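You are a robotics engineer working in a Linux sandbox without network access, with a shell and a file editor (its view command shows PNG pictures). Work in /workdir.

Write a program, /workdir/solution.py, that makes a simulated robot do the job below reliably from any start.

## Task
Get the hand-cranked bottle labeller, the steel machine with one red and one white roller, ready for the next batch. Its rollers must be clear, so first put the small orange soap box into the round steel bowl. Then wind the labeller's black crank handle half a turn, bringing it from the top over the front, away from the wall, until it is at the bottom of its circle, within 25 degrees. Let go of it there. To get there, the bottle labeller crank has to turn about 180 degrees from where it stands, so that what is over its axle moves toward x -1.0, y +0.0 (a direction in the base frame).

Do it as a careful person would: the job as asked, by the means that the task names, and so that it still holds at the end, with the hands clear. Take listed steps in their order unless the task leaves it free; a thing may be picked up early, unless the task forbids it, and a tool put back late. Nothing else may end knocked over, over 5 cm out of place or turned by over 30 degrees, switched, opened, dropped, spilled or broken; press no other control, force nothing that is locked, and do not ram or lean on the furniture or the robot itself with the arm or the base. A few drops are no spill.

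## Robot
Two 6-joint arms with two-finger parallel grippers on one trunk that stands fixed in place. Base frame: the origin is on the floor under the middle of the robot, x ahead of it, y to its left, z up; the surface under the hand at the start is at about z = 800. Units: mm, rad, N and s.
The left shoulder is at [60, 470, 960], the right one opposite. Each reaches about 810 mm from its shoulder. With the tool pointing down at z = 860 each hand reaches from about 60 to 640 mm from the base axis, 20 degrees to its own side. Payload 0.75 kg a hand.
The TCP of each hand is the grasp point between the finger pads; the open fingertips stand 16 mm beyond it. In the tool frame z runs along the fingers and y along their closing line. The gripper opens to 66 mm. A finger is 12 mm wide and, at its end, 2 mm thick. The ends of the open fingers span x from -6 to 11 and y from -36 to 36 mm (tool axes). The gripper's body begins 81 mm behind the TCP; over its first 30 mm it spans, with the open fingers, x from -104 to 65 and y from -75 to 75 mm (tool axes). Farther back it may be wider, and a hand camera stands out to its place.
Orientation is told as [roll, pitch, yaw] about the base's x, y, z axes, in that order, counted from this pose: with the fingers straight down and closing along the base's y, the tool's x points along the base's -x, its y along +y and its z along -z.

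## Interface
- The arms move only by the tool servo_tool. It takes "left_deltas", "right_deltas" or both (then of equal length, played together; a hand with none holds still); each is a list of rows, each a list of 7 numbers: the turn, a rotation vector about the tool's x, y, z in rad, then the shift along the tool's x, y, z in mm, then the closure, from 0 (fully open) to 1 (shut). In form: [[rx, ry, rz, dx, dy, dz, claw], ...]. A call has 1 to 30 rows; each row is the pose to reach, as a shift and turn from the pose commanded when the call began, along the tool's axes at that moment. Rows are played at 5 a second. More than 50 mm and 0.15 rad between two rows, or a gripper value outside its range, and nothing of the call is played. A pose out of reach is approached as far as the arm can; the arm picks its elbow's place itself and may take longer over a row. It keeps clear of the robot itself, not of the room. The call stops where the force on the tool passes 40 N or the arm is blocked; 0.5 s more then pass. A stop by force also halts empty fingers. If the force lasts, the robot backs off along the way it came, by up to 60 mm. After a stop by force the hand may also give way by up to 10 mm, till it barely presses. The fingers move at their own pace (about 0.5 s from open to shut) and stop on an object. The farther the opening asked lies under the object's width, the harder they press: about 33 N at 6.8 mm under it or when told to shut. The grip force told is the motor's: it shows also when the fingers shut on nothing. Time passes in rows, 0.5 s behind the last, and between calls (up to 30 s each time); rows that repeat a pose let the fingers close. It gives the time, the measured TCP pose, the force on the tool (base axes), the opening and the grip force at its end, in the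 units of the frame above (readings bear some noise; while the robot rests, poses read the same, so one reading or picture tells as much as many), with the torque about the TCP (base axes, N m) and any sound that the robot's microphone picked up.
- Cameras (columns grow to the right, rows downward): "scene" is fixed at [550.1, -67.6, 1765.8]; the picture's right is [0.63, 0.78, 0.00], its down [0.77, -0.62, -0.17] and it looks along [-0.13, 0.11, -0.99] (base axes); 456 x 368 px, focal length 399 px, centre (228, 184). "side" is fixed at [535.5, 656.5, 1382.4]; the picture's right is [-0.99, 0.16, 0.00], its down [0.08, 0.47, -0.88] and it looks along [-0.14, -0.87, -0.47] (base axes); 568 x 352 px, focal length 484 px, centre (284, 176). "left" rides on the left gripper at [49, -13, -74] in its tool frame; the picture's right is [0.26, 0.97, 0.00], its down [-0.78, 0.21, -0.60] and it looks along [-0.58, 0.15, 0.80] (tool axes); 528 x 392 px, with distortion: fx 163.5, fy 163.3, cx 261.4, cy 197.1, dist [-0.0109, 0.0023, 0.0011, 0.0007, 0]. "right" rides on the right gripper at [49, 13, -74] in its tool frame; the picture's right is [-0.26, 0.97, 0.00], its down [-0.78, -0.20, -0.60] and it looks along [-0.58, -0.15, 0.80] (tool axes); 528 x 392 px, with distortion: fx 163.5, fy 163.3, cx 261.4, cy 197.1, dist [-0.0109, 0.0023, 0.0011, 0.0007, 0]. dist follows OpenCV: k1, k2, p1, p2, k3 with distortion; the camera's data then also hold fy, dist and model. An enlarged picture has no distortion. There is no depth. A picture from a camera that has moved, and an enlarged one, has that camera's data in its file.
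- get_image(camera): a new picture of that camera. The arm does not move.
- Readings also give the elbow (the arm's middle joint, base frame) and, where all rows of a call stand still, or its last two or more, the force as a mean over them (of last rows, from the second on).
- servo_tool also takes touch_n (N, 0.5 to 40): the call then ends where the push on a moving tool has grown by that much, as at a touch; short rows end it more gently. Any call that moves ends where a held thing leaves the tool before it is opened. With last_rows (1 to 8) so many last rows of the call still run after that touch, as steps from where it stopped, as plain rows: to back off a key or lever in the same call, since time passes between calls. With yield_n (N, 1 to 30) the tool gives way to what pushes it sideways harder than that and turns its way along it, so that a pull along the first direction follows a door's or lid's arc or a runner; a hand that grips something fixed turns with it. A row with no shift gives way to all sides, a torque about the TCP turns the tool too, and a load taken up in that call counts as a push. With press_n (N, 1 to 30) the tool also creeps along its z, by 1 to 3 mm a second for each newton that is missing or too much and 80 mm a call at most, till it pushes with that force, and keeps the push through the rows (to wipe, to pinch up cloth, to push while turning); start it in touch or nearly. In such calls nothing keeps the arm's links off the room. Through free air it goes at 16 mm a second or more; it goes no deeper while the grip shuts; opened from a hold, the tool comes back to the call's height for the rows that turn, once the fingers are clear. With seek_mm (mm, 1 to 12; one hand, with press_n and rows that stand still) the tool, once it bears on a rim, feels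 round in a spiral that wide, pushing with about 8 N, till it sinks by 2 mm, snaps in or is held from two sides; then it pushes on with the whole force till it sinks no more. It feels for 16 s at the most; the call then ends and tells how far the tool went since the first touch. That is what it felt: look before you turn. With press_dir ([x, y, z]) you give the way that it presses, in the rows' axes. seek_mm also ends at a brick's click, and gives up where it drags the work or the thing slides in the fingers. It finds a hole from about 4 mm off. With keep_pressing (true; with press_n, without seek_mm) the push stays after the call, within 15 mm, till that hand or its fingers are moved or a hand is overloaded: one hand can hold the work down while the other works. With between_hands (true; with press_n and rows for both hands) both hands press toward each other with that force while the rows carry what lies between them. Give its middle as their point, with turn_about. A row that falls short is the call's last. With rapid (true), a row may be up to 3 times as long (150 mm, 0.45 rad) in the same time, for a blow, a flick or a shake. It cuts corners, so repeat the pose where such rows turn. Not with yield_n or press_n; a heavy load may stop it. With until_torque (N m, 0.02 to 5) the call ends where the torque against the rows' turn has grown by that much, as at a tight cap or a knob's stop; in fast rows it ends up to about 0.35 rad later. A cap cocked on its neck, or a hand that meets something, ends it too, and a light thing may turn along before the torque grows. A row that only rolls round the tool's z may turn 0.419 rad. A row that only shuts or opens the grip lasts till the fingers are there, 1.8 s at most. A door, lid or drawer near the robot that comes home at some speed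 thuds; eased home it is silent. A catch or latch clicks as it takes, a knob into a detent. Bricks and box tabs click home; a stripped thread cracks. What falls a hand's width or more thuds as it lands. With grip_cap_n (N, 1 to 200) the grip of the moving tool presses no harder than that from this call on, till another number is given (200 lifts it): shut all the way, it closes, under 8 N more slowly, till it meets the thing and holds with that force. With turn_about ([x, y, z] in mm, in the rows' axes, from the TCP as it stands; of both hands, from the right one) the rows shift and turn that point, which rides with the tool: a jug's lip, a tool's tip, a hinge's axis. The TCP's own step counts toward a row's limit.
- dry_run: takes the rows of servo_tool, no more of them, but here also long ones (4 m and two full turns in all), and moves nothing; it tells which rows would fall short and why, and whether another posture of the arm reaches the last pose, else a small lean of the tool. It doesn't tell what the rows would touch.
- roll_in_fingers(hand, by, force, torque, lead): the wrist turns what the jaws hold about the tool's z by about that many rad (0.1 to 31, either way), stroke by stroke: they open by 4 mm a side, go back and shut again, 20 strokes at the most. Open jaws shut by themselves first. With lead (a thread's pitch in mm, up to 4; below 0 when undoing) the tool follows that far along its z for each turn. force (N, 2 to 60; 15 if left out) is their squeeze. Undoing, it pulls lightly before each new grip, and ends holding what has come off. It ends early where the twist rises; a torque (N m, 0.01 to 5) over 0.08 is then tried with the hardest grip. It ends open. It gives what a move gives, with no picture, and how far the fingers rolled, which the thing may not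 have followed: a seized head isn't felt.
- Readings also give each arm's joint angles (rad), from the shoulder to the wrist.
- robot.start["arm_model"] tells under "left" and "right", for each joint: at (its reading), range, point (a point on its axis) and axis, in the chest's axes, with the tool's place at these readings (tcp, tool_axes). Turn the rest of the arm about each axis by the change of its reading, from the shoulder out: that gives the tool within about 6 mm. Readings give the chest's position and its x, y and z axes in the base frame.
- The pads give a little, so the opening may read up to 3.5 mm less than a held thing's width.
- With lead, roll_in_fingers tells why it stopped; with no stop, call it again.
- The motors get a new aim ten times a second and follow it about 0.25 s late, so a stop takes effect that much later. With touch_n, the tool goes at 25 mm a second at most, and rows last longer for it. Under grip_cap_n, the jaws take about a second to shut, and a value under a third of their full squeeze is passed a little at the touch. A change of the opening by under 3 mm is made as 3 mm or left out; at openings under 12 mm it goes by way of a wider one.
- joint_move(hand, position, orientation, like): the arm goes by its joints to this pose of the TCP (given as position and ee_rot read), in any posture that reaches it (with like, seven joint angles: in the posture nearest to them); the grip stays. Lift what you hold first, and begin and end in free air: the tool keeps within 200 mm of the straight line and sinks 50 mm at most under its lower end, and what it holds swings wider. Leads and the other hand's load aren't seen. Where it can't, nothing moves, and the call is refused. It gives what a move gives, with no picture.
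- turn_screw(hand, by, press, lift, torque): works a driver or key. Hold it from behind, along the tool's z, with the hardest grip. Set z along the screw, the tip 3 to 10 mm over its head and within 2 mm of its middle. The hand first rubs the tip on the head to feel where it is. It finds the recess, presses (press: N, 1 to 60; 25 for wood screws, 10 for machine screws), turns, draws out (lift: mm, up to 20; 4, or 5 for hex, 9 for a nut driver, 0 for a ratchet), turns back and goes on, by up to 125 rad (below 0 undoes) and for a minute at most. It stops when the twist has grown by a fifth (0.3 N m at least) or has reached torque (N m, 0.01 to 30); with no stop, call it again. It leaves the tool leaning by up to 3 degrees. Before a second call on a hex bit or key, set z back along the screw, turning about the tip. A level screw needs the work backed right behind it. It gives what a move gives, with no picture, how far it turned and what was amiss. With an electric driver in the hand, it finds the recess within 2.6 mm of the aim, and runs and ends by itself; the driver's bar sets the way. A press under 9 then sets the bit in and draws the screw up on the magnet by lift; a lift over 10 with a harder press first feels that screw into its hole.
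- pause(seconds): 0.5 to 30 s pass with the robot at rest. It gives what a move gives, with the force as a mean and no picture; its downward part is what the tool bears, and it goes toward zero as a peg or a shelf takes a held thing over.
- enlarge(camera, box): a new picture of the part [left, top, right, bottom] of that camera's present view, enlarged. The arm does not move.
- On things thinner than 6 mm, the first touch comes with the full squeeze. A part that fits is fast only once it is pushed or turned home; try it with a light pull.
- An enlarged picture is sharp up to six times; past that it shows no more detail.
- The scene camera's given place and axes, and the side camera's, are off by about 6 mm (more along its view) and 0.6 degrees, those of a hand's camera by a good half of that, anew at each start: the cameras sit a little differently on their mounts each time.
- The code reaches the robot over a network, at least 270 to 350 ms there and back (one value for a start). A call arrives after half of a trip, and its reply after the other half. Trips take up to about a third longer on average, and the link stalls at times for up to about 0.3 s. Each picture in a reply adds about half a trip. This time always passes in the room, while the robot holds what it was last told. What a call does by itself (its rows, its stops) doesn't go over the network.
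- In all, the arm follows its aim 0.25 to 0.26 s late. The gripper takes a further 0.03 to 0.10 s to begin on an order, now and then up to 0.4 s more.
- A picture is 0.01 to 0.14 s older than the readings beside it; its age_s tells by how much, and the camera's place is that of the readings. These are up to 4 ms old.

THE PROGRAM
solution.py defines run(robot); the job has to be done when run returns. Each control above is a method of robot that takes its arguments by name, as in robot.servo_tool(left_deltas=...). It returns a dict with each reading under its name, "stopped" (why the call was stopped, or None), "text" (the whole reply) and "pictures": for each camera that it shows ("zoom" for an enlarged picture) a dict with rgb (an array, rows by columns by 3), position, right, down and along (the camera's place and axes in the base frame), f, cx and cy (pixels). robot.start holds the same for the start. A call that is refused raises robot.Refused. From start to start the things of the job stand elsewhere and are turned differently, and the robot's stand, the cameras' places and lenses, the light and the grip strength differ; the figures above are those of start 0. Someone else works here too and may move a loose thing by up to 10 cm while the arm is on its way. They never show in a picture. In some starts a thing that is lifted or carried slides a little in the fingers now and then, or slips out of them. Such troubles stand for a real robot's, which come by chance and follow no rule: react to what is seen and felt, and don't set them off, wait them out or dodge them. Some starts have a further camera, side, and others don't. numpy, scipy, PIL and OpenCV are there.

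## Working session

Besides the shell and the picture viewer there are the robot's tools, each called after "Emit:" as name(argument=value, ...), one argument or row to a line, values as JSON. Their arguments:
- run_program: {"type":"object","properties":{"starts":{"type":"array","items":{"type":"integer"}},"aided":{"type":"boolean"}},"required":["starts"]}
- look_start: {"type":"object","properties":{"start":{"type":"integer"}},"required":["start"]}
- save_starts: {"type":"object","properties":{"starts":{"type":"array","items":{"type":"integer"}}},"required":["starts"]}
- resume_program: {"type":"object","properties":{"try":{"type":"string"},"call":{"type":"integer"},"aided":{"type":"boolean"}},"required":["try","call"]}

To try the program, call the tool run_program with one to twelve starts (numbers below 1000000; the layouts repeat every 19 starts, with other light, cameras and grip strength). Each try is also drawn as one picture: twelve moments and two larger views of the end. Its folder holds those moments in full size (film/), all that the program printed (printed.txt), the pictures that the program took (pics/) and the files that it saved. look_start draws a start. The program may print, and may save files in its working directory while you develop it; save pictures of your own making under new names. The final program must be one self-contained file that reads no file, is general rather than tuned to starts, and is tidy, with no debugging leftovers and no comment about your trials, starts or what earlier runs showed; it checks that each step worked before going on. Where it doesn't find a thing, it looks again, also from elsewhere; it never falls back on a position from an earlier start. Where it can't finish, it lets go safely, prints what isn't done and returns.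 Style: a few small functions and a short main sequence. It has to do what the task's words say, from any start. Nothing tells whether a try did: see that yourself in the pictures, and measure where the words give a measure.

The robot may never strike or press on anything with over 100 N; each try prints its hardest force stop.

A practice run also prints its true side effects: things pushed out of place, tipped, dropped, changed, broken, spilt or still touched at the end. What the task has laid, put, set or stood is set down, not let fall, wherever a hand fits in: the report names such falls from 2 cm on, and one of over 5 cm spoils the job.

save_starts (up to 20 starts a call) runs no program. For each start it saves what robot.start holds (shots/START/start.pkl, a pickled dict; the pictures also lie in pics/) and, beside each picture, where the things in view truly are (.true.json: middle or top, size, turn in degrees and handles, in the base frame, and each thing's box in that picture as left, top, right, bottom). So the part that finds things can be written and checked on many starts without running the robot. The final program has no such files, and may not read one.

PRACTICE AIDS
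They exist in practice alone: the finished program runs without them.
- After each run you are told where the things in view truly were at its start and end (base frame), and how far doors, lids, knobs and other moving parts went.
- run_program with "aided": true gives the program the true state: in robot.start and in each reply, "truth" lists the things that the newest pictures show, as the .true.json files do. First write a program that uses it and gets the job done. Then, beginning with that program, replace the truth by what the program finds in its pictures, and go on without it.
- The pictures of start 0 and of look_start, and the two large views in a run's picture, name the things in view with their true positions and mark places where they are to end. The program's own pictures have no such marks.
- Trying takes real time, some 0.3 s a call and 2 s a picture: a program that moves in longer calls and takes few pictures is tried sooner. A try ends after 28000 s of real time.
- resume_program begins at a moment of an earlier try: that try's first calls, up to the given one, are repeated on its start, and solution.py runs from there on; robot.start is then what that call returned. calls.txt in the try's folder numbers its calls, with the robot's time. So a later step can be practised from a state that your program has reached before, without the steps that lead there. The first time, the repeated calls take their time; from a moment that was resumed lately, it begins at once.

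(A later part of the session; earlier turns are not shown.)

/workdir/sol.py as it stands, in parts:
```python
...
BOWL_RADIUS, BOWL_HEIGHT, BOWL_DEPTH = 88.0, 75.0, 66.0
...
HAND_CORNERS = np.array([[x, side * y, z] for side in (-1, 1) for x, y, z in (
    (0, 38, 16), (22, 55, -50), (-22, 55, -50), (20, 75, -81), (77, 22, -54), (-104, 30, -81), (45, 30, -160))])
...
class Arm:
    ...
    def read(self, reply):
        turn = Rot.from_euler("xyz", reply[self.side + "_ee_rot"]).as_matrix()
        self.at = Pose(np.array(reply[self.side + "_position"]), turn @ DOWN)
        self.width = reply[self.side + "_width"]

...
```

```bash
cd /workdir; ls; wc sol.py dev.py; cat sol.py
```

```text
ana.py
base.py
bowl.pkl
col.py
dev.py
dump.py
ev.py
evp.py
exp_box.py
kin.py
lg.py
m.py
mont.py
per.py
pics
runs
shots
sol.py
solution.py
start0
summ.py
t1.py
t2.py
t3.py
t4.py
t5.py
t6.py
t7.py
t8.py
t9.py
tips.py
v
  507  2991 21979 sol.py
   32   101  1482 dev.py
  539  3092 23461 total
"""Puts the soap box from the labeller's rollers into the bowl, then winds the crank to the bottom."""
from collections import namedtuple
from itertools import product

import cv2
import numpy as np
from numpy.linalg import norm
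from scipy.optimize import least_squares
from scipy.spatial.transform import Rotation as Rot

X, Y, Z = np.eye(3)
DOWN = np.diag([-1.0, 1.0, -1.0])

# Sizes of the things, in mm. The labeller's place is that of its red roller; its axle lies along y.
TABLE = 800.0
AXLE_HEIGHT, ROLLER_TOP = 75.0, 87.0
CRANK_RADIUS, HANDLE_OUT = 53.0, 137.0
BOWL_RADIUS, BOWL_HEIGHT, BOWL_DEPTH = 88.0, 75.0, 66.0
BOX_SIZE = np.array([85.0, 32.0, 60.0])

# The arm: wrist to TCP, usable shoulder to wrist, and how far the soft joints hang under a rising aim.
HAND_LENGTH, ARM_REACH, RISE_LAG = 200.0, 598.0, 22.0
HAND_CORNERS = np.array([[x, side * y, z] for side in (-1, 1) for x, y, z in (
    (0, 38, 16), (22, 55, -50), (-22, 55, -50), (20, 75, -81), (77, 22, -54), (-104, 30, -81), (45, 30, -160))])
FAR, NEAR = 90.0, 55.0

Pose = namedtuple("Pose", "p R")


class Trouble(Exception):
    """A step could not be done."""


def ring(n):
    a = np.arange(n) * 2 * np.pi / n
    return np.c_[np.cos(a), np.sin(a), np.zeros(n)]


def unit(v):
    return v / norm(v)


def tilted(tilt, heading):
    """Tool axes with the fingers raised from straight down toward a heading (degrees), closing level."""
    return Rot.from_euler("yz", [-tilt, heading], degrees=True).as_matrix() @ DOWN


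def heading_of(v):
    return np.degrees(np.arctan2(v[1], v[0]))


# ---------------------------------------------------------------- seeing

SIDES = ring(24)[:, :2]
BOX_CORNERS = np.array(list(product((-0.5, 0.5), repeat=3))) * BOX_SIZE
BOX_RESTS = [(Rot.from_euler("xyz", [roll, pitch, yaw], degrees=True).as_matrix(), odds)
             for roll, pitch, odds in ((0, 0, 0), (90, 0, 0), (0, 90, 5)) for yaw in (0, 45, 90, 135)]
HANDLE_SHAPE = np.concatenate([ring(16)[:, [0, 2, 1]] * r + y * Y
                               for r, y in ((6.5, -30), (10, -26.5), (10, 26.5), (6.5, 30))])


def project(pic, points):
    """Pixels of base-frame points; those behind the camera fall far outside the picture."""
    d = points - pic["position"]
    uv = d @ np.c_[pic["right"], pic["down"]] / np.maximum(d @ pic["along"], 1e-3)[..., None]
    if "dist" in pic:
        r2 = np.minimum((uv ** 2).sum(-1, keepdims=True), 5)
        uv = uv * (1 + pic["dist"][0] * r2 + pic["dist"][1] * r2 ** 2)
    return uv * pic["f"] + [pic["cx"], pic["cy"]]


def colours(pic):
    return cv2.GaussianBlur(pic["rgb"].astype(np.float32), (0, 0), 0.8) + 10


def sample(pic, layer, points):
    """The values of a layer of the picture at base-frame points; NaN outside the picture."""
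    layer = np.pad(layer, 1, constant_values=np.nan)
    u, v = np.moveaxis(np.clip(project(pic, points) + 1.5, 0, np.array(layer.shape[::-1]) - 1).astype(int), -1, 0)
    return layer[v, u]


def ramp(value, low, high):
    """0 at low, 1 at high; what is unseen counts as 0."""
    return np.nan_to_num(np.clip((value - low) / (high - low), 0, 1))


def labeller_score(pic, places):
    """A red roller with a white one in front of it, and nothing red around them."""
    r, g, b = np.moveaxis(np.log(colours(pic)), -1, 0)
    red = r - 2 * g + b
    roller = places[:, None] + np.outer([-74, -62, -50, -38, 38, 50, 62, 74], Y) + 5 * Z
    flanks, ends = np.hstack([roller - 40 * X, roller + 28 * X]), places[:, None] + [92 * Y, -92 * Y]
    return (ramp(sample(pic, red, roller), 0.2, 0.7).mean(1)
            * ramp(sample(pic, b, roller - 40 * X) - sample(pic, b, roller), 0.4, 1.2).mean(1)
            * (1 - ramp(sample(pic, red, flanks), 0.2, 0.5).mean(1)) ** 2
            * (1 - ramp(sample(pic, red, ends), 0.2, 0.5).mean(1) / 2))


def bowl_score(pic, places):
    """The share of the rim that shows as an edge along it, with greyer steel inside than outside."""
    r, g, b = np.moveaxis(np.log(colours(pic)), -1, 0)
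    dv, du = np.gradient(cv2.GaussianBlur(np.dstack([g / 2, r - b]), (0, 0), 1.2), axis=(0, 1))
    edge = ((dv - 1j * du) ** 2).sum(-1) / ((du ** 2 + dv ** 2).sum(-1) + 1e-5)
    inside, rim, outside = (places[:, None] + (BOWL_RADIUS + k) * ring(48) for k in (-6, 0, 6))
    pixels = project(pic, rim) @ [1, 1j]
    along = np.exp(-2j * np.angle(np.roll(pixels, 1, 1) - np.roll(pixels, -1, 1)))
    warmer = sample(pic, r - b, outside) - sample(pic, r - b, inside)
    return (ramp((sample(pic, edge, rim) * along).real, 0.85, 0.97) * ramp(warmer, -0.03, 0.1)).mean(1)


def search(pic, score, least, near, span, rise=0):
    """The place within span sideways and rise upward of near that scores best; None if that is under least."""
    for across, upward, step in ((span, rise, 6), (6, min(rise, 6), 1.5)):
        s = np.arange(-across, across + 1, step)
        places = near + np.stack(np.meshgrid(s, s, np.arange(-upward, upward + 1, step)), -1).reshape(-1, 3)
        scores = score(pic, places)
        near = places[np.argmax(scores)]
    return near if scores.max() > least else None


def find_labeller(pic):
    return search(pic, labeller_score, 0.35, np.array([550, 0, TABLE + AXLE_HEIGHT]), 420)


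def find_bowl(pic):
    return search(pic, bowl_score, 0.5, np.array([450, 0, TABLE + BOWL_HEIGHT]), 420)


def outlines(mask):
    """The convex outline, told by its extent toward each side, of every fair-sized blob that is wholly in view."""
    mask = cv2.morphologyEx(mask.astype(np.uint8), cv2.MORPH_OPEN, np.ones((3, 3)))
    blobs = [blob[:, 0] for blob in cv2.findContours(mask, cv2.RETR_EXTERNAL, cv2.CHAIN_APPROX_NONE)[0]]
    return [(blob @ SIDES.T).max(0) + 0.5 for blob in blobs
            if len(blob) > 50 and blob.min() > 0 and (blob.max(0) + 1 < mask.shape[::-1]).all()]


def rough_place(pic, outline, shape, R):
    """About where a shape must be to show at this spot and this large."""
    middle = (outline[[0, 6]] - outline[[12, 18]]) / 2
    ray = 300 * (pic["along"] + np.c_[pic["right"], pic["down"]] @ (middle - [pic["cx"], pic["cy"]]) / pic["f"])
    size = np.ptp(project(pic, pic["position"] + ray + shape @ R.T) @ SIDES.T, axis=0).mean()
    return pic["position"] + ray * size / (2 * outline.mean())


def fit_outline(pic, outline, shape, guess, slack):
    """Shifts and turns a shape from guess, by about slack, till it shows this outline. Gives misfit and pose."""
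    def pose(v):
        return Pose(guess.p + v[:3] * slack[:3], Rot.from_rotvec(v[3:] * slack[3:]).as_matrix() @ guess.R)

    def misfit(v):
        p, R = pose(v)
        return np.r_[((project(pic, p + shape @ R.T) @ SIDES.T).max(0) - outline) / (0.4 + outline.mean() / 35), v]

    best = least_squares(misfit, np.zeros(6), loss="soft_l1", max_nfev=25)
    return best.cost, pose(best.x)


def best_fit(fits, most):
    cost, pose = min(fits, key=lambda fit: fit[0], default=(np.inf, None))
    return pose if cost < most else None


def find_handle(pic, near):
    """The pose of the black handle, somewhere within the crank's sweep of near; None if it isn't seen."""
    grey, fits = np.log(colours(pic)).mean(-1), []
    for level in np.arange(3.0, 4.7, 0.1):
        for outline in outlines(grey < level):
            p = rough_place(pic, outline, HANDLE_SHAPE, np.eye(3))
            if norm(p - near) < 2.3 * CRANK_RADIUS and abs(p[1] - near[1]) < 60:
                fits.append(fit_outline(pic, outline, HANDLE_SHAPE, Pose(p, np.eye(3)), (50, 50, 50, 0.08, 0.01, 0.08)))
    return best_fit(fits, 6)


def orange_outlines(pic):
    r, g, b = np.moveaxis(colours(pic), -1, 0)
    hue = (g - b) / np.maximum(r - b, 1)
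    orange = (hue > 0.31) & (hue < 0.5) & (r - b > 35)
    for level in np.arange(0.35, 0.7, 0.05):
        yield from outlines(orange & (r - b > level * r))


def find_box(pic, axle):
    """The pose of the orange box, resting on the rollers or about the table; None if it isn't seen."""
    fits = []
    for outline, (R, odds) in product(orange_outlines(pic), BOX_RESTS):
        p = rough_place(pic, outline, BOX_CORNERS, R)
        on_rollers = abs(p[0] - axle[0]) < 80 and abs(p[1] - axle[1]) < 100
        height = TABLE + (ROLLER_TOP if on_rollers else 4) + abs(R[2]) @ BOX_SIZE / 2
        ray = p - pic["position"]
        if abs(p[2] - height) < 30 + 0.2 * abs(ray[2]) and norm(p[:2] - axle[:2]) < 450:
            guess = Pose(pic["position"] + ray * (height - pic["position"][2]) / ray[2], R)
            cost, pose = fit_outline(pic, outline, BOX_CORNERS, guess, (80, 80, 15, 0.07, 0.07, 1))
            fits.append((cost + odds, pose))
    return best_fit(fits, 15)


# ---------------------------------------------------------------- moving

class Arm:
    """One arm. It keeps the pose last commanded (aim), which rows count from, beside the measured one (at)."""

    def __init__(self, robot, side):
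        self.robot, self.side, self.closure = robot, side, 0.0
        self.outward = 1 if side == "left" else -1
        self.shoulder = np.array(robot.start["chest position"]) + [60, 470 * self.outward, 0]
        self.read(robot.start)
        self.aim = self.at

    def read(self, reply):
        turn = Rot.from_euler("xyz", reply[self.side + "_ee_rot"]).as_matrix()
        self.at = Pose(np.array(reply[self.side + "_position"]), turn @ DOWN)
        self.width = reply[self.side + "_width"]

    def picture(self):
        return self.robot.get_image(camera=self.side)["pictures"][self.side]

    def overreach(self, p, R):
        """The line from the shoulder to the wrist for this pose, and how much too long it is."""
        line = p - HAND_LENGTH * R[:, 2] - self.shoulder
        return unit(line), norm(line) - ARM_REACH

    def reaches(self, p, R):
        return self.overreach(p, R)[1] < -8

    def within_reach(self, p, R):
        line, excess = self.overreach(p, R)
        return Pose(p - max(excess, 0) * line, R)

    def holds_box(self):
        return self.closure == 1 and 24 < self.width < 63

    def play(self, poses, **options):
        """One servo call through these poses. False if it was stopped or fell short."""
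        rows = [[*Rot.from_matrix(self.aim.R.T @ R).as_rotvec(), *(p - self.aim.p) @ self.aim.R, self.closure]
                for p, R in poses]
        reply = self.robot.servo_tool(**{self.side + "_deltas": np.array(rows).tolist()}, **options)
        self.read(reply)
        done = not reply["stopped"] and "out of reach" not in reply["text"]
        self.aim = poses[-1] if done else self.at
        return done

    def follow(self, path, R, speed):
        """Leads the aim through the points of path at speed (mm/s), turning evenly to R. False if it ended early."""
        path = np.r_[[self.aim.p], path]
        way = np.r_[0, np.cumsum(norm(np.diff(path, axis=0), axis=1))]
        turn = Rot.from_matrix(self.aim.R.T @ R).as_rotvec()
        count = 1 + int(max(way[-1] * 5 / speed, norm(turn) / 0.1))
        poses = [self.within_reach(np.array([np.interp(k * way[-1], way, axis) for axis in path.T]),
                                   self.aim.R @ Rot.from_rotvec(k * turn).as_matrix())
                 for k in np.arange(1, count + 1) / count]
        return all(self.play(poses[i:i + 30]) for i in range(0, count, 30))

    def move(self, p, R, speed=110):
        """Goes straight to a pose. Joint friction alone can set off a force stop, so it tries once more, slowly."""
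        for pace in (speed, min(speed, 25)):
            lead = RISE_LAG * Z * (p[2] > self.at.p[2] + 5)
            if self.follow([self.at.p + lead, p + lead], R, pace):
                return True
        return False

    def settle(self, p, R):
        """Goes slowly to a pose and makes up for what the tool trails. False if it stays well short."""
        self.move(p, R, 30)
        for _ in range(2):
            if 3 < norm(p - self.at.p) < 25:
                self.follow([self.aim.p + p - self.at.p], R, 20)
        return norm(p - self.at.p) < 10

    def grip(self, opening, force=25):
        self.closure = 1 - opening / 66
        self.play([self.aim], grip_cap_n=force)

    def back_off(self, distance):
        """Stops pressing, opens the fingers and draws back along them."""
        self.move(self.at.p, self.aim.R, 50)
        self.grip(66)
        self.move(self.at.p - distance * self.aim.R[:, 2], self.aim.R, 50)

    def park(self):
        """Rises clear of the things on the table and goes to the side."""
        if self.at.p[2] < TABLE + 170:
            self.move(np.r_[(self.at.p - 40 * self.aim.R[:, 2])[:2], TABLE + 190], self.aim.R, 80)
        self.move(np.array([300, 330 * self.outward, TABLE + 270]), DOWN, 140)


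def views(robot, arms):
    """Pictures of the table: from the fixed camera, again with the arms aside, then from each hand."""
    yield robot.get_image(camera="scene")["pictures"]["scene"]
    for arm in arms:
        arm.park()
    yield robot.get_image(camera="scene")["pictures"]["scene"]
    for arm, (x, tilt) in product(arms, ((500, 35), (400, 10))):
        arm.move(np.array([x, 140 * arm.outward, TABLE + 250]), tilted(tilt, -15 * arm.outward))
        pic = arm.picture()
        arm.park()
        yield pic


def locate(robot, arms, find, name):
    for pic in views(robot, arms):
        found = find(pic)
        if found is not None:
            return found
    raise Trouble(f"the {name} was not found")


def close_in(arm, thing, grasp_for, find):
    """Looks at a thing from ever closer, as the hand lies off its readings, till it is seen where expected."""
    back = FAR
    arm.grip(66)
    for _ in range(6):
        p, R = grasp_for(thing)
        arm.move(p - back * R[:, 2], R, 110 if back > NEAR else 50)
        seen = find(arm.picture(), thing)
        if seen is None:
            back = min(back + 30, 150)
            continue
        shift, thing = norm(seen.p - thing.p), seen
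        if back == NEAR and shift < 12:
            return thing
        back = FAR if shift > 35 else NEAR
    return None


# ---------------------------------------------------------------- the soap box

def intrusion(p, R, axle, bowl):
    """How deep the hand, on its way in to this pose, would be in the bowl, the labeller or what lies on the table."""
    corners = p + np.r_[HAND_CORNERS, HAND_CORNERS - FAR * Z] @ R.T
    in_bowl = norm(corners[:, :2] - bowl[:2], axis=1) < BOWL_RADIUS + 12
    in_labeller = (abs(corners[:, :2] - axle[:2] - [25, 0]) < [110, 100]).all(1)
    top = np.select([in_labeller, in_bowl, norm(corners - p, axis=1) > 60], [ROLLER_TOP + 10, BOWL_HEIGHT + 8, 35], 3)
    return np.maximum(TABLE + top - corners[:, 2], 0).max()


def plan_grasp(arms, box, axle, bowl):
    """The arm and pose, as upright as reach and room allow, that take the box by its upper, nearer part."""
    up = np.argmax(abs(box.R[2]))
    across = 2 if up == 1 else 1
    length = BOX_SIZE[3 - up - across]
    plans = []
    for arm, flip, skew, tilt in product(arms, (-90, 90), (0, -6, 6, -12, 12), range(8, 61, 4)):
        heading = heading_of(box.R[:, across]) + flip
        R, ahead = tilted(tilt, heading + skew), tilted(90, heading)[:, 2]
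        p = box.p + (BOX_SIZE[up] / 2 - 9) * Z - (length / 2 - 18) * tilt / 56 * ahead
        if arm.reaches(p, R) and unit(box.p - arm.shoulder) @ ahead > -0.2:
            cost = tilt + abs(skew) * BOX_SIZE[across] / 12 + 5 * intrusion(p, R, axle, bowl)
            plans.append((cost, arm, Pose(p, R)))
    if not plans:
        raise Trouble("the soap box lies out of reach")
    return min(plans, key=lambda plan: plan[0])[1:]


def pick_box(arm, box, axle, bowl):
    """Grips and lifts the box. Gives where the TCP took it and how high over the box's foot, or None."""
    def grasp_for(seen):
        return plan_grasp([arm], seen, axle, bowl)[1]

    box = close_in(arm, box, grasp_for, lambda pic, _: find_box(pic, axle))
    if box is None:
        return None
    grasp = grasp_for(box)
    arm.settle(grasp.p - 35 * grasp.R[:, 2], grasp.R)
    if arm.settle(*grasp):
        arm.grip(0)
    if not arm.holds_box():
        arm.back_off(FAR)
        return None
    toward_shoulder = unit((arm.shoulder - grasp.p) * [1, 1, 0])
    arm.move(np.r_[grasp.p[:2], max(grasp.p[2] + 55, TABLE + 175)] + 12 * toward_shoulder, grasp.R, 50)
    return grasp, BOX_SIZE[np.argmax(abs(box.R[2]))] - 9


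def let_go(arm):
    """Opens the fingers round the box that has been set down, and leaves upward."""
    arm.move(arm.at.p, arm.aim.R, 50)
    arm.grip(min(arm.width + 24, 66))
    arm.move(arm.at.p + 100 * Z - 30 * arm.aim.R[:, 2], arm.aim.R, 60)


def set_in_bowl(arm, bowl, grasp, grip_height):
    """Sights the rim from beside the bowl and from over it, then sets the box on its floor if all is well."""
    heading = heading_of(bowl - arm.shoulder)
    tilt = max(np.degrees(np.arccos(-grasp.R[2, 2])) - 23, 10)
    while tilt < 45 and not arm.reaches(bowl + 100 * Z, tilted(tilt, heading)):
        tilt += 3
    R, ahead = tilted(tilt, heading), tilted(90, heading)[:, 2]
    beside = 75 * arm.outward * np.cross(Z, ahead) - 3 * tilt * ahead
    for offset, span, least in ((beside + 170 * Z, 132, 0.4), (115 * Z - 25 * ahead, 30, 0.22)):
        arm.move(bowl + offset, R, 80)
        bowl = search(arm.picture(), bowl_score, least, bowl, span, 24) if arm.holds_box() else None
        if bowl is None:
            return
    camera_clear = 2 - (R @ HAND_CORNERS[4])[2]
    down = bowl - 5 * ahead + max(grip_height - BOWL_DEPTH + 4, camera_clear) * Z
    arm.settle(down + 85 * Z, R)
    arm.move(down, R, 30)
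    if arm.holds_box() and arm.at.p[2] < down[2] + 40:
        let_go(arm)


def deliver(robot, arms, arm, bowl, grasp, grip_height):
    """Takes the held box to the bowl, looking for the bowl anew if need be; else sets it back where it was."""
    try:
        for _ in range(3):
            set_in_bowl(arm, bowl, grasp, grip_height)
            arm.park()
            if not arm.holds_box():
                return
            bowl = locate(robot, arms, find_bowl, "bowl")
        raise Trouble("the soap box could not be lowered into the bowl")
    finally:
        if arm.holds_box():
            arm.move(grasp.p + 90 * Z, grasp.R, 80)
            arm.move(*grasp, 30)
            let_go(arm)


def clear_rollers(robot, arms, axle):
    """Brings the box into the bowl, from wherever it lies, till it is seen there."""
    for tries_left in range(4, -1, -1):
        for arm in arms:
            arm.park()
        bowl = locate(robot, arms, find_bowl, "bowl")
        box = locate(robot, arms, lambda pic: find_box(pic, axle), "soap box")
        if norm((box.p - bowl)[:2]) < BOWL_RADIUS - 15:
            return
        if not tries_left:
            raise Trouble("the soap box could not be brought into the bowl")
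        arm = plan_grasp(arms, box, axle, bowl)[0]
        held = pick_box(arm, box, axle, bowl)
        if held:
            deliver(robot, arms, arm, bowl, *held)


# ---------------------------------------------------------------- the crank

CRANK_FINGERS = tilted(62, -45)[:, 2]
CRANK_JAW = unit(np.cross(Y, CRANK_FINGERS))
CRANK_HAND = np.c_[np.cross(CRANK_JAW, CRANK_FINGERS), CRANK_JAW, CRANK_FINGERS]


def on_circle(angle):
    """The handle's offset from the axle when wound this many degrees from the top over the front."""
    a = np.radians(angle)
    return CRANK_RADIUS * (np.multiply.outer(np.cos(a), Z) - np.multiply.outer(np.sin(a), X))


def sight_handle(arm, near):
    handle = close_in(arm, Pose(near, np.eye(3)), lambda seen: Pose(seen.p + 5 * Y, CRANK_HAND),
                      lambda pic, last: find_handle(pic, last.p))
    if handle is None:
        raise Trouble("the crank handle was not found")
    return handle.p


def sweep(arm, start, first, last):
    """Leads the tool, which is at start for the angle first, round the handle's circle to the angle last."""
    angles = np.linspace(first, last, 2 + int(abs(last - first) / 3))
    for part in np.array_split(angles[1:], 1 + len(angles) // 14):
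        arm.follow(start - on_circle(first) + on_circle(part), CRANK_HAND, 16)


def pull_handle(arm, handle, angle, goal):
    """Over the top and front: draws the handle along, loose between the fingers, so that it can turn in them."""
    if arm.settle(handle + 5 * Y, CRANK_HAND):
        arm.grip(26)
        sweep(arm, handle + 5 * Y, angle, goal)


def push_handle(arm, handle, angle, goal):
    """Under the axle the fingers have no room round the handle: pushes it on in the notch between their tips."""
    arm.grip(12)
    if arm.settle(handle - 38 * CRANK_FINGERS, CRANK_HAND):
        sweep(arm, handle - 29 * CRANK_FINGERS + arm.aim.p - arm.at.p, angle, goal)


def wind_crank(arm, axle):
    """Winds the handle stroke by stroke, and measures its angle after each."""
    handle = sight_handle(arm, axle + HANDLE_OUT * Y + on_circle(0))
    hub, angle = handle - on_circle(0), 0
    for _ in range(6):
        stroke, goal = (pull_handle, 130) if angle < 80 else (push_handle, 176)
        stroke(arm, handle, angle, goal)
        arm.back_off(FAR)
        handle = sight_handle(arm, hub + on_circle(110 if stroke is pull_handle else goal))
        angle = (np.degrees(np.arctan2(hub[0] - handle[0], handle[2] - hub[2])) + 60) % 360 - 60
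        if angle > 170:
            break
    if abs(angle - 180) > 20:
        raise Trouble(f"the crank stands {angle:.0f} degrees from the top")


def run(robot):
    arms = [Arm(robot, "left"), Arm(robot, "right")]
    steps = ["put the soap box into the bowl", "wind the crank to the bottom"]
    try:
        axle = locate(robot, arms, find_labeller, "labeller")
        clear_rollers(robot, arms, axle)
        steps.pop(0)
        wind_crank(arms[0], axle)
        print("Done: the soap box is in the bowl and the crank handle is at the bottom.")
    except (Trouble, robot.Refused) as trouble:
        print(f"Not done: {'; '.join(steps)}. Reason: {trouble}.")
    for arm in arms:
        arm.park()
```

```bash
cd /workdir; cat dev.py; cat evp.py; cat runs/009_start1/log.txt; cat runs/009_start1/printed.txt
```

```text
# ---- development wrapper
import pickle
np.set_printoptions(precision=0,suppress=True,linewidth=170)
_run=run; _EV=[]; _T={}
def _tr():
    b=_T.get('picked soap box',{});c=_T.get('bottle labeller crank',{})
    return f"box {[int(v) for v in b.get('centre',[])]} {b.get('yaw')} {b.get('tilt')} crank {c.get('now')}"
class _Spy:
    def __init__(s,r): s._r=r;s.start=r.start;s.Refused=r.Refused;_T.update({t['name']:t for t in r.start.get('truth',[])})
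    def __getattr__(s,n):
        def f(**kw):
            r=getattr(s._r,n)(**kw);_T.update({t['name']:t for t in r.get('truth',[])})
            _EV.append((n,kw,dict(r),dict(_T)));return r
        return f
_L=open('log.txt','w')
def _wrap(name):
    g=globals();f=g[name]
    def w(*a,**k):
        r=f(*a,**k);v=r.p if isinstance(r,Pose) else r if isinstance(r,(np.ndarray,bool,np.bool_)) or r is None else ''
        print('#',len(_EV),name,v,_tr(),file=_L,flush=True);return r
    g[name]=w
for _n in 'search find_box find_handle pick_box set_in_bowl pull_handle push_handle let_go'.split(): _wrap(_n)
_play=Arm.play
def _p(s,poses,**k):
    r=_play(s,poses,**k);e=_EV[-1][2]
    print(len(_EV),s.side[0],e['t'],s.at.p,'lag',poses[-1].p-s.at.p,'F',np.array(e[s.side+'_force']),'w',round(s.width),'c',_T.get('bottle labeller crank',{}).get('now'),(e['stopped'] or '')[:90],file=_L,flush=True);return r
Arm.play=_p
def run(robot):
    try: _run(_Spy(robot))
    finally: pickle.dump((robot.start,_EV),open('ev.pkl','wb'))
import pickle,sys,cv2,numpy as np
def pics(run):
    st,EV=pickle.load(open(f'runs/{run}/ev.pkl','rb'))
    return {i+1:(list(r['pictures'].values())[0],kw.get('camera'),T,r) for i,(n,kw,r,T) in enumerate(EV) if r.get('pictures')}
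def sheet(ims,n=4,size=(396,294)):
    ims=[cv2.resize(i,size,interpolation=cv2.INTER_AREA) for i in ims]
    while len(ims)%n: ims.append(ims[0]*0)
    cv2.imwrite('v/a.png',np.vstack([np.hstack(ims[r:r+n]) for r in range(0,len(ims),n)]))
def bgr(p,txt=''):
    im=np.ascontiguousarray(p['rgb'][...,::-1]);cv2.putText(im,txt,(4,18),0,0.6,(0,255,0),2);return im
if __name__=='__main__':
    ims=[]
    for a in sys.argv[1:]:
        run,sel=a.split(':');P=pics(run);lo,hi=(int(v) for v in (sel.split('-')*2)[:2])
        ims+=[bgr(P[k][0],f'{run} {k}') for k in P if lo<=k<=hi]
    sheet(ims)
# 1 search [696. -86. 875.] box [678, -80, 917] 180.0 2 crank 0.0
2 l 2.9 [ 302.  327. 1090.] lag [-2.  3.  2.] F [11. -7.  5.] w 66 c 0.0 
3 r 5.3 [ 303. -328. 1090.] lag [-3. -2.  2.] F [10.  8.  8.] w 66 c 0.0 
# 4 search [506.   4. 875.] box [678, -80, 917] 180.0 2 crank 0.0
# 5 find_box [681. -92. 901.] box [678, -80, 917] 180.0 2 crank 0.0
6 r 8.3 [ 302. -330. 1089.] lag [-2. -0.  3.] F [10.  6.  5.] w 66 c 0.0 
7 r 12.8 [585. -96. 978.] lag [ 3.  4. -0.] F [-16. -15.  -0.] w 66 c 0.0 
# 8 find_box [681. -74. 919.] box [678, -80, 917] 180.0 2 crank 0.0
9 r 15.8 [607. -76. 969.] lag [ 1.  2. -1.] F [-17. -18.   1.] w 66 c 0.0 
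# 10 find_box [680. -75. 918.] box [678, -80, 917] 180.0 2 crank 0.0
11 r 18.8 [621. -74. 958.] lag [ 2. -0. -2.] F [-20. -17.   1.] w 66 c 0.0 
12 r 21.0 [652. -72. 941.] lag [ 2. -3. -2.] F [-21. -21.   0.] w 66 c 0.0 
13 r 22.1 [654. -75. 940.] lag [ 1. -2. -3.] F [-8. -6.  3.] w 66 c 0.0 
14 r 24.1 [655. -75. 941.] lag [ 0. -2. -4.] F [-1. -2.  2.] w 32 c -0.0 
15 r 26.7 [646. -80. 985.] lag [-2. -1. 31.] F [20. 18. -4.] w 32 c 0.0 
# 15 pick_box  box [668, -84, 960] 180.0 2 crank 0.0
16 r 30.0 [ 487. -124. 1050.] lag [-2. -4. 17.] F [14. 13.  1.] w 32 c 0.0 
# 17 search [506.   6. 894.] box [493, -120, 1017] -131.0 24 crank 0.0
18 r 33.5 [ 487.  -14. 1010.] lag [ 1.  2. -1.] F [-16. -18.  -7.] w 32 c 0.0 
# 19 search [502.  14. 884.] box [496, -10, 977] -132.0 23 crank 0.0
20 r 36.5 [498.   6. 975.] lag [ 1.  3. -0.] F [-16. -19.  -4.] w 32 c 0.0 
21 r 37.5 [500.  11. 974.] lag [0. 2. 0.] F [-18. -21.  -6.] w 32 c 0.0 
22 r 41.3 [499.  12. 895.] lag [-0. -2. -6.] F [3. 3. 5.] w 32 c 0.0 
23 r 42.4 [499.  11. 894.] lag [1. 2. 1.] F [-16. -18.  -1.] w 32 c 0.0 
24 r 43.6 [499.  11. 894.] lag [1. 1. 1.] F [-6. -7.  2.] w 55 c 0.0 
25 r 47.0 [ 488.   -1. 1014.] lag [-2. -1. 27.] F [ 1.  1. -9.] w 55 c 0.0 
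# 25 let_go None box [499, 6, 839] -132.0 0 crank 0.0
# 25 set_in_bowl None box [499, 6, 839] -132.0 0 crank 0.0
26 r 50.7 [ 303. -328. 1090.] lag [-3. -2.  2.] F [11.  8.  6.] w 55 c 0.0 
27 l 51.7 [ 299.  330. 1071.] lag [ 1.  0. -1.] F [ 8. -5.  7.] w 66 c 0.0 
28 r 52.7 [ 301. -330. 1068.] lag [-1.  0.  2.] F [12.  8.  6.] w 55 c 0.0 
# 29 search [507.   4. 875.] box [499, 6, 839] -132.0 0 crank 0.0
# 30 find_box [500.   2. 833.] box [499, 6, 839] -132.0 0 crank 0.0
31 l 55.6 [ 299.  330. 1070.] lag [ 1. -0.  0.] F [ 7. -5.  5.] w 66 c 0.0 
32 l 60.3 [637. 114. 970.] lag [ 3. -1.  1.] F [-15.   8.   2.] w 66 c 0.0 
# 33 find_handle [695.  42. 921.] box [499, 6, 839] -132.0 0 crank 0.0
34 l 62.6 [659.  83. 946.] lag [ 1. -1.  0.] F [-18.   9.   2.] w 66 c 0.0 
# 35 find_handle [691.  44. 925.] box [499, 6, 839] -132.0 0 crank 0.0
36 l 66.0 [690.  51. 926.] lag [ 1. -2. -1.] F [-27.  14.   2.] w 66 c 0.0 
37 l 68.0 [691.  50. 925.] lag [-0. -1.  1.] F [-14.   7.   2.] w 26 c 0.0 
38 l 70.8 [664.  52. 896.] lag [-1. -3. 22.] F [ 25. -10.  -6.] w 26 c 44.4 
39 l 73.7 [644.  51. 874.] lag [-1. -2. 21.] F [ 20.  -8. -11.] w 26 c 77.4 
40 l 76.5 [640.  50. 867.] lag [-1. -1. -1.] F [1. 1. 3.] w 26 c 90.2 
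41 l 79.3 [650.  48. 842.] lag [ 0.  1. -4.] F [-12.   5.  10.] w 26 c 109.1 
# 41 pull_handle None box [499, 6, 839] -132.0 0 crank 109.1
42 l 80.4 [650.  49. 842.] lag [-0. -0.  0.] F [-11.   6.   8.] w 26 c 109.4 
43 l 81.6 [650.  48. 843.] lag [ 0.  1. -1.] F [-4.  2.  5.] w 66 c 109.4 
44 l 85.0 [592. 103. 889.] lag [ 1.  1. 18.] F [ 14. -10.  -8.] w 66 c 109.4 
45 l 86.0 [592. 104. 889.] lag [ 2.  0. 18.] F [ 13. -10.  -8.] w 66 c 109.4 
46 l 87.0 [586. 106. 901.] lag [-0. -1. 17.] F [ 14.  -7. -10.] w 66 c 109.4 
# 47 find_handle [640.  42. 857.] box [499, 6, 839] -132.0 0 crank 109.4
48 l 89.7 [604.  83. 885.] lag [ 1. -2. -2.] F [-12.  10.   7.] w 66 c 109.4 
# 49 find_handle [639.  42. 859.] box [499, 6, 839] -132.0 0 crank 109.4
50 l 92.5 [604.  81. 884.] lag [ 2. -0. -1.] F [-10.   9.   6.] w 12 c 109.4 
51 l 94.2 [614.  68. 878.] lag [ 1. -2. -1.] F [-11.  10.   7.] w 12 c 109.4 
52 l 97.8 [635.  56. 846.] lag [ 4.  3. -3.] F [-12.   7.  10.] w 12 c 138.3 
53 l 100.8 [665.  55. 834.] lag [ 4.  4. -2.] F [-15.   7.  11.] w 12 c 171.2 
# 53 push_handle None box [499, 6, 839] -132.0 0 crank 171.2
54 l 101.9 [665.  55. 834.] lag [-0.  0. -0.] F [ 5. -1.  1.] w 12 c 171.4 
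55 l 103.5 [666.  55. 834.] lag [-1. -0. -1.] F [1. 1. 3.] w 65 c 171.4 
56 l 106.8 [609. 111. 879.] lag [ 0.  0. 20.] F [ 15. -10.  -9.] w 66 c 171.4 
57 l 107.8 [608. 112. 879.] lag [ 1. -0. 20.] F [ 14. -10. -10.] w 66 c 171.4 
58 l 109.2 [628. 105. 862.] lag [ 4.  0. -0.] F [-14.   7.   5.] w 66 c 171.4 
# 59 find_handle [683.  40. 821.] box [499, 6, 839] -132.0 0 crank 171.4
60 l 111.7 [647.  80. 847.] lag [ 2. -0. -0.] F [-13.   9.   9.] w 66 c 171.4 
# 61 find_handle [682.  41. 822.] box [499, 6, 839] -132.0 0 crank 171.4
62 l 114.7 [647.  79. 846.] lag [ 1. -0.  0.] F [-11.   8.   7.] w 13 c 171.4 
63 l 116.4 [658.  66. 840.] lag [ 1. -1. -1.] F [-13.   9.  10.] w 13 c 171.4 
64 l 118.2 [669.  58. 836.] lag [ 2.  1. -1.] F [-14.   8.  10.] w 13 c 173.3 
# 64 push_handle None box [499, 6, 839] -132.0 0 crank 173.3
65 l 119.2 [669.  58. 836.] lag [-0.  0. -0.] F [ 3. -1.  1.] w 13 c 173.4 
66 l 120.7 [669.  58. 835.] lag [-0.  0.  0.] F [1. 1. 1.] w 66 c 173.4 
67 l 124.0 [612. 113. 880.] lag [ 1.  1. 19.] F [ 15. -12. -10.] w 66 c 173.4 
68 l 125.1 [611. 113. 880.] lag [ 1.  1. 20.] F [ 14. -10.  -9.] w 66 c 173.4 
69 l 126.6 [628. 103. 863.] lag [ 3.  2. -1.] F [-14.   7.   6.] w 66 c 173.4 
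# 70 find_handle [684.  41. 822.] box [499, 6, 839] -132.0 0 crank 173.4
71 l 128.8 [647.  81. 849.] lag [ 2. -1. -2.] F [-13.   9.   9.] w 66 c 173.4 
# 72 find_handle [683.  42. 822.] box [499, 6, 839] -132.0 0 crank 173.4
73 l 132.5 [624. 103. 990.] lag [-2.  3. 22.] F [ 9. -6. -6.] w 66 c 173.4 
74 l 136.6 [ 305.  329. 1091.] lag [-5.  1.  1.] F [12. -6.  6.] w 66 c 173.4 
75 r 137.6 [ 299. -332. 1070.] lag [ 1.  2. -0.] F [ 2.  1. -0.] w 55 c 173.4 
Done: the soap box is in the bowl and the crank handle is at the bottom.
```

```bash
cd /workdir; for s in 3 8 9 11 17; do echo == $s; awk '/find_box/ && !a {a=1} a{print} /let_go/{exit}' runs/009_start$s/log.txt | tail -n 19; done
```

```text
== 3
# 10 find_box [673. -77. 917.] box [678, -80, 917] -180.0 2 crank 0.0
11 r 19.9 [616. -74. 960.] lag [ 3. -1. -3.] F [-19. -20.  -1.] w 66 c 0.0 
12 r 21.1 [619. -77. 957.] lag [ 3. -0. -2.] F [-19. -20.  -0.] w 66 c 0.0 
13 r 23.4 [645. -74. 939.] lag [ 3. -2. -1.] F [-23. -22.  -0.] w 66 c 0.0 
14 r 24.5 [649. -78. 938.] lag [ 2. -1. -1.] F [-24. -22.   0.] w 66 c 0.0 
15 r 26.4 [650. -77. 938.] lag [ 1. -1. -1.] F [-1. -1.  4.] w 32 c -0.0 
16 r 28.8 [641. -84. 978.] lag [-2.  1. 38.] F [  2.   0. -10.] w 32 c -0.0 
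# 16 pick_box  box [667, -88, 955] -180.0 2 crank -0.0
17 r 32.0 [ 494. -114. 1049.] lag [-4. -3. 18.] F [15. 10. -1.] w 32 c -0.0 
# 18 search [510.  10. 899.] box [503, -109, 1017] -130.0 25 crank -0.0
19 r 35.5 [ 493.  -10. 1016.] lag [-0.  3. -2.] F [-18. -20.  -8.] w 32 c -0.0 
# 20 search [502.  18. 886.] box [505, -4, 983] -131.0 23 crank -0.0
21 r 39.0 [498.  11. 970.] lag [ 1.  4. -1.] F [-14. -17.  -3.] w 32 c -0.0 
22 r 40.1 [500.  15. 970.] lag [ 0.  3. -1.] F [-19. -23.  -6.] w 32 c -0.0 
23 r 44.1 [500.  15. 891.] lag [-1. -0. -7.] F [3. 2. 5.] w 32 c -0.0 
24 r 45.2 [499.  14. 891.] lag [1. 1. 0.] F [-18. -18.  -2.] w 32 c -0.0 
25 r 46.5 [499.  14. 891.] lag [0. 1. 0.] F [ -8. -10.   0.] w 56 c -0.0 
26 r 49.9 [ 488.    2. 1013.] lag [-0. -1. 25.] F [-0. -0. -9.] w 56 c -0.0 
# 26 let_go None box [503, 17, 839] -129.0 0 crank -0.0
== 8
11 r 18.4 [606. -63. 981.] lag [ 4. -1. -1.] F [-17. -16.   0.] w 66 c 0.0 
# 12 find_box [677. -57. 929.] box [678, -80, 917] 180.0 2 crank 0.0
13 r 21.5 [620. -61. 968.] lag [ 1.  2. -0.] F [-17. -19.  -0.] w 66 c 0.0 
14 r 23.7 [648. -56. 952.] lag [ 3. -2. -2.] F [-22. -22.  -0.] w 66 c 0.0 
15 r 24.9 [651. -58. 949.] lag [ 3. -2. -1.] F [-23. -21.   0.] w 66 c 0.0 
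16 r 27.0 [653. -58. 949.] lag [ 2. -2. -1.] F [-18. -16.  -0.] w 32 c -0.0 
17 r 29.6 [642. -63. 989.] lag [-1. -2. 38.] F [ 1.  0. -9.] w 32 c -0.0 
# 17 pick_box  box [666, -80, 957] 179.0 4 crank -0.0
18 r 33.8 [ 406. -121. 1055.] lag [-2. -2. 12.] F [12. 13.  1.] w 32 c -0.0 
# 19 search [416.  16. 874.] box [412, -122, 1029] -126.0 19 crank -0.0
20 r 37.5 [397.  -7. 988.] lag [3. 3. 0.] F [-10. -14.  -4.] w 32 c -0.0 
# 21 search [411.  30. 875.] box [408, -12, 960] -127.0 19 crank -0.0
22 r 40.4 [406.  22. 965.] lag [2. 4. 0.] F [-10. -16.  -3.] w 32 c -0.0 
23 r 41.6 [409.  26. 966.] lag [ 1.  3. -1.] F [-11. -18.  -5.] w 32 c -0.0 
24 r 45.4 [408.  28. 886.] lag [-0. -2. -5.] F [2. 2. 5.] w 32 c -0.0 
25 r 46.4 [407.  27. 884.] lag [1. 1. 2.] F [-6. -9. -1.] w 32 c -0.0 
26 r 47.7 [407.  27. 884.] lag [1. 1. 1.] F [ -6. -10.   1.] w 56 c -0.0 
27 r 51.1 [ 396.   12. 1008.] lag [ 0. -0. 22.] F [ 0.  1. -9.] w 56 c -0.0 
# 27 let_go None box [418, 14, 839] -133.0 0 crank -0.0
== 9
# 10 find_box [673. -88. 901.] box [678, -80, 917] 180.0 2 crank 0.0
11 r 19.1 [621. -86. 946.] lag [ 2. -2. -2.] F [-18. -17.  -1.] w 66 c 0.0 
12 r 20.1 [622. -89. 944.] lag [ 2. -1. -3.] F [-14. -12.   1.] w 66 c 0.0 
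13 r 22.4 [648. -86. 924.] lag [ 2. -2. -2.] F [-21. -18.  -1.] w 66 c 0.0 
14 r 23.4 [651. -88. 923.] lag [ 1. -2. -2.] F [-1.  0.  3.] w 66 c 0.0 
15 r 25.5 [651. -88. 921.] lag [ 1. -2. -1.] F [-7. -6.  2.] w 32 c 0.0 
16 r 28.1 [642. -95. 968.] lag [-2.  0. 31.] F [13. 11. -5.] w 32 c -0.0 
# 16 pick_box  box [668, -90, 963] 180.0 2 crank -0.0
17 r 31.4 [ 484.  -89. 1045.] lag [-3. -0. 22.] F [ 1.  0. -8.] w 32 c -0.0 
# 18 search [456.  36. 882.] box [499, -74, 1019] -131.0 28 crank -0.0
19 r 35.1 [440.  15. 999.] lag [-0.  2. -1.] F [-13. -19.  -7.] w 32 c -0.0 
# 20 search [454.  21. 875.] box [456, 32, 975] -131.0 25 crank -0.0
21 r 38.4 [450.  18. 959.] lag [ 1. -1. -6.] F [1. 2. 5.] w 32 c -0.0 
22 r 39.7 [451.  18. 952.] lag [ 1. -1. -6.] F [1. 3. 5.] w 32 c -0.0 
23 r 43.7 [452.  19. 877.] lag [ -1.  -2. -10.] F [-0. -0.  7.] w 32 c -0.0 
24 r 45.0 [451.  18. 878.] lag [ 1.  1. -1.] F [-13. -17.  -1.] w 32 c -0.0 
25 r 46.2 [452.  18. 879.] lag [ 0.  1. -2.] F [-11. -13.   1.] w 55 c -0.0 
26 r 49.7 [ 443.    6. 1004.] lag [-1.  0. 23.] F [ 2.  1. -9.] w 55 c -0.0 
# 26 let_go None box [463, 33, 839] -130.0 0 crank -0.0
== 11
# 10 find_box [642.  81. 901.] box [628, 70, 917] 180.0 2 crank 0.0
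11 l 20.1 [593.  77. 947.] lag [ 2.  1. -2.] F [-20.  20.  -2.] w 66 c 0.0 
12 l 22.3 [619.  78. 923.] lag [ 2.  2. -1.] F [-23.  20.  -1.] w 66 c 0.0 
13 l 23.3 [622.  79. 923.] lag [ 2.  2. -3.] F [ 1. -3.  5.] w 66 c 0.0 
14 l 25.1 [622.  79. 923.] lag [ 1.  2. -2.] F [ 2. -6.  6.] w 32 c -0.0 
15 l 27.7 [614.  87. 964.] lag [-2. -1. 35.] F [  3.   0. -10.] w 32 c -0.0 
# 15 pick_box  box [620, 79, 958] -179.0 2 crank -0.0
16 l 30.9 [ 469.   69. 1043.] lag [-4.  0. 24.] F [  0.  -2. -10.] w 32 c -0.0 
# 17 search [454. -48. 888.] box [471, 61, 1027] 127.0 24 crank -0.0
18 l 34.4 [ 440.  -27. 1004.] lag [-1. -2. -1.] F [-17.  23.  -9.] w 32 c -0.0 
# 19 search [453. -50. 870.] box [442, -36, 989] 126.0 21 crank -0.0
20 l 38.0 [450. -44. 949.] lag [ 0. -2. -3.] F [-5. 11.  1.] w 32 c -0.0 
21 l 39.1 [450. -44. 943.] lag [ 0. -3.  1.] F [-16.  23.  -4.] w 32 c -0.0 
22 l 40.1 [451. -46. 947.] lag [-0. -3.  0.] F [-19.  25.  -6.] w 32 c -0.0 
23 l 43.9 [451. -46. 868.] lag [-1.  0. -7.] F [ 2. -2.  5.] w 32 c -0.0 
24 l 45.0 [450. -46. 868.] lag [ 0. -0.  0.] F [-15.  18.  -1.] w 32 c -0.0 
25 l 46.2 [450. -45. 868.] lag [ 1. -1.  0.] F [-14.  19.   0.] w 56 c -0.0 
26 l 49.6 [444. -35. 996.] lag [-2.  1. 20.] F [-4.  5. -8.] w 56 c -0.0 
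# 26 let_go None box [449, -52, 839] 125.0 0 crank -0.0
== 17
# 8 find_box [ 691. -101.  905.] box [678, -80, 917] -180.0 2 crank 0.0
9 r 16.9 [616. -93. 955.] lag [ 1. -1. -1.] F [-18. -20.   0.] w 66 c 0.0 
# 10 find_box [ 689. -101.  909.] box [678, -80, 917] -180.0 2 crank 0.0
11 r 19.8 [630. -95. 948.] lag [ 3. -0. -1.] F [-20. -19.   1.] w 66 c 0.0 
12 r 22.0 [660. -97. 930.] lag [ 3. -1. -0.] F [-25. -21.   0.] w 66 c 0.0 
13 r 23.9 [662. -96. 931.] lag [ 2. -2. -1.] F [-12. -11.   1.] w 32 c -0.0 
14 r 26.4 [ 654. -104.  972.] lag [-1. -1. 35.] F [  1.   0. -10.] w 32 c -0.0 
# 14 pick_box  box [671, -91, 959] -179.0 3 crank -0.0
15 r 31.2 [ 393. -127. 1058.] lag [-4. -1.  9.] F [13. 12.  2.] w 31 c -0.0 
# 16 search [384.   6. 886.] box [398, -110, 1029] -122.0 25 crank -0.0
17 r 35.0 [ 369.  -20. 1001.] lag [ 1.  5. -1.] F [ -9. -16.  -4.] w 31 c -0.0 
# 18 search [386.   3. 874.] box [373, 1, 975] -122.0 23 crank -0.0
19 r 38.2 [380.  -4. 964.] lag [ 3.  3. -1.] F [-11. -14.  -3.] w 31 c -0.0 
20 r 39.6 [383.   0. 964.] lag [ 3.  1. -1.] F [-12. -16.  -5.] w 31 c -0.0 
21 r 43.5 [383.   1. 886.] lag [-1. -2. -8.] F [2. 2. 6.] w 31 c -0.0 
22 r 44.6 [382.  -1. 884.] lag [1. 2. 2.] F [ -9. -13.  -2.] w 31 c -0.0 
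23 r 45.9 [382.  -1. 885.] lag [1. 2. 2.] F [ -7. -12.  -1.] w 55 c -0.0 
24 r 49.4 [ 372.  -17. 1010.] lag [-0.  1. 20.] F [  1.  -1. -10.] w 55 c -0.0 
# 24 let_go None box [382, 12, 839] -121.0 0 crank -0.0
```

```bash
cd /workdir; python evp.py 009_start1:17-19 009_start3:15-20 009_start8:15-20 009_start9:15-20 009_start11:15-20 009_start17:15-20; ls runs/009_start1 runs/009_start1/film; cat runs/009_start1/calls.txt | head -30
```

```text
runs/009_start1:
calls.txt
ev.pkl
film
film.png
log.txt
pics
printed.txt
solution.py

runs/009_start1/film:
00_0s.png
01_5s.png
02_13s.png
03_24s.png
04_36s.png
05_53s.png
06_60s.png
07_79s.png
08_90s.png
09_104s.png
10_124s.png
11_138s.png
1 0.2 s get_image
2 2.9 s servo_tool
3 5.3 s servo_tool
4 5.6 s get_image
5 6.4 s get_image
6 8.3 s servo_tool
7 12.8 s servo_tool
8 13.1 s get_image
9 15.8 s servo_tool
10 16.1 s get_image
11 18.8 s servo_tool
12 21.0 s servo_tool
13 22.1 s servo_tool
14 24.1 s servo_tool
15 26.7 s servo_tool
16 30.0 s servo_tool
17 30.3 s get_image
18 33.5 s servo_tool
19 33.8 s get_image
20 36.5 s servo_tool
21 37.5 s servo_tool
22 41.3 s servo_tool
23 42.4 s servo_tool
24 43.6 s servo_tool
25 47.0 s servo_tool
26 50.7 s servo_tool
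27 51.7 s servo_tool
28 52.7 s servo_tool
29 53.1 s get_image
30 53.9 s get_image
```

```bash
cd /workdir; python - <<'E'
s=open('sol.py').read()
s=s.replace("np.degrees(np.arccos(-grasp.R[2, 2])) - 23, 10)","np.degrees(np.arccos(-grasp.R[2, 2])) - 27, 10)")
s=s.replace("""    camera_clear = 2 - (R @ HAND_CORNERS[4])[2]
    down = bowl - 5 * ahead + max(grip_height - BOWL_DEPTH + 4, camera_clear) * Z
""","""    camera_clear = -5 - (R @ HAND_CORNERS[4])[2]
    down = bowl - 5 * ahead + max(grip_height - BOWL_DEPTH, camera_clear) * Z
""")
open('sol.py','w').write(s)
E
cat sol.py dev.py > solution.py; python -c "import solution"; rm -f log.txt
```

```text
(no output)
```

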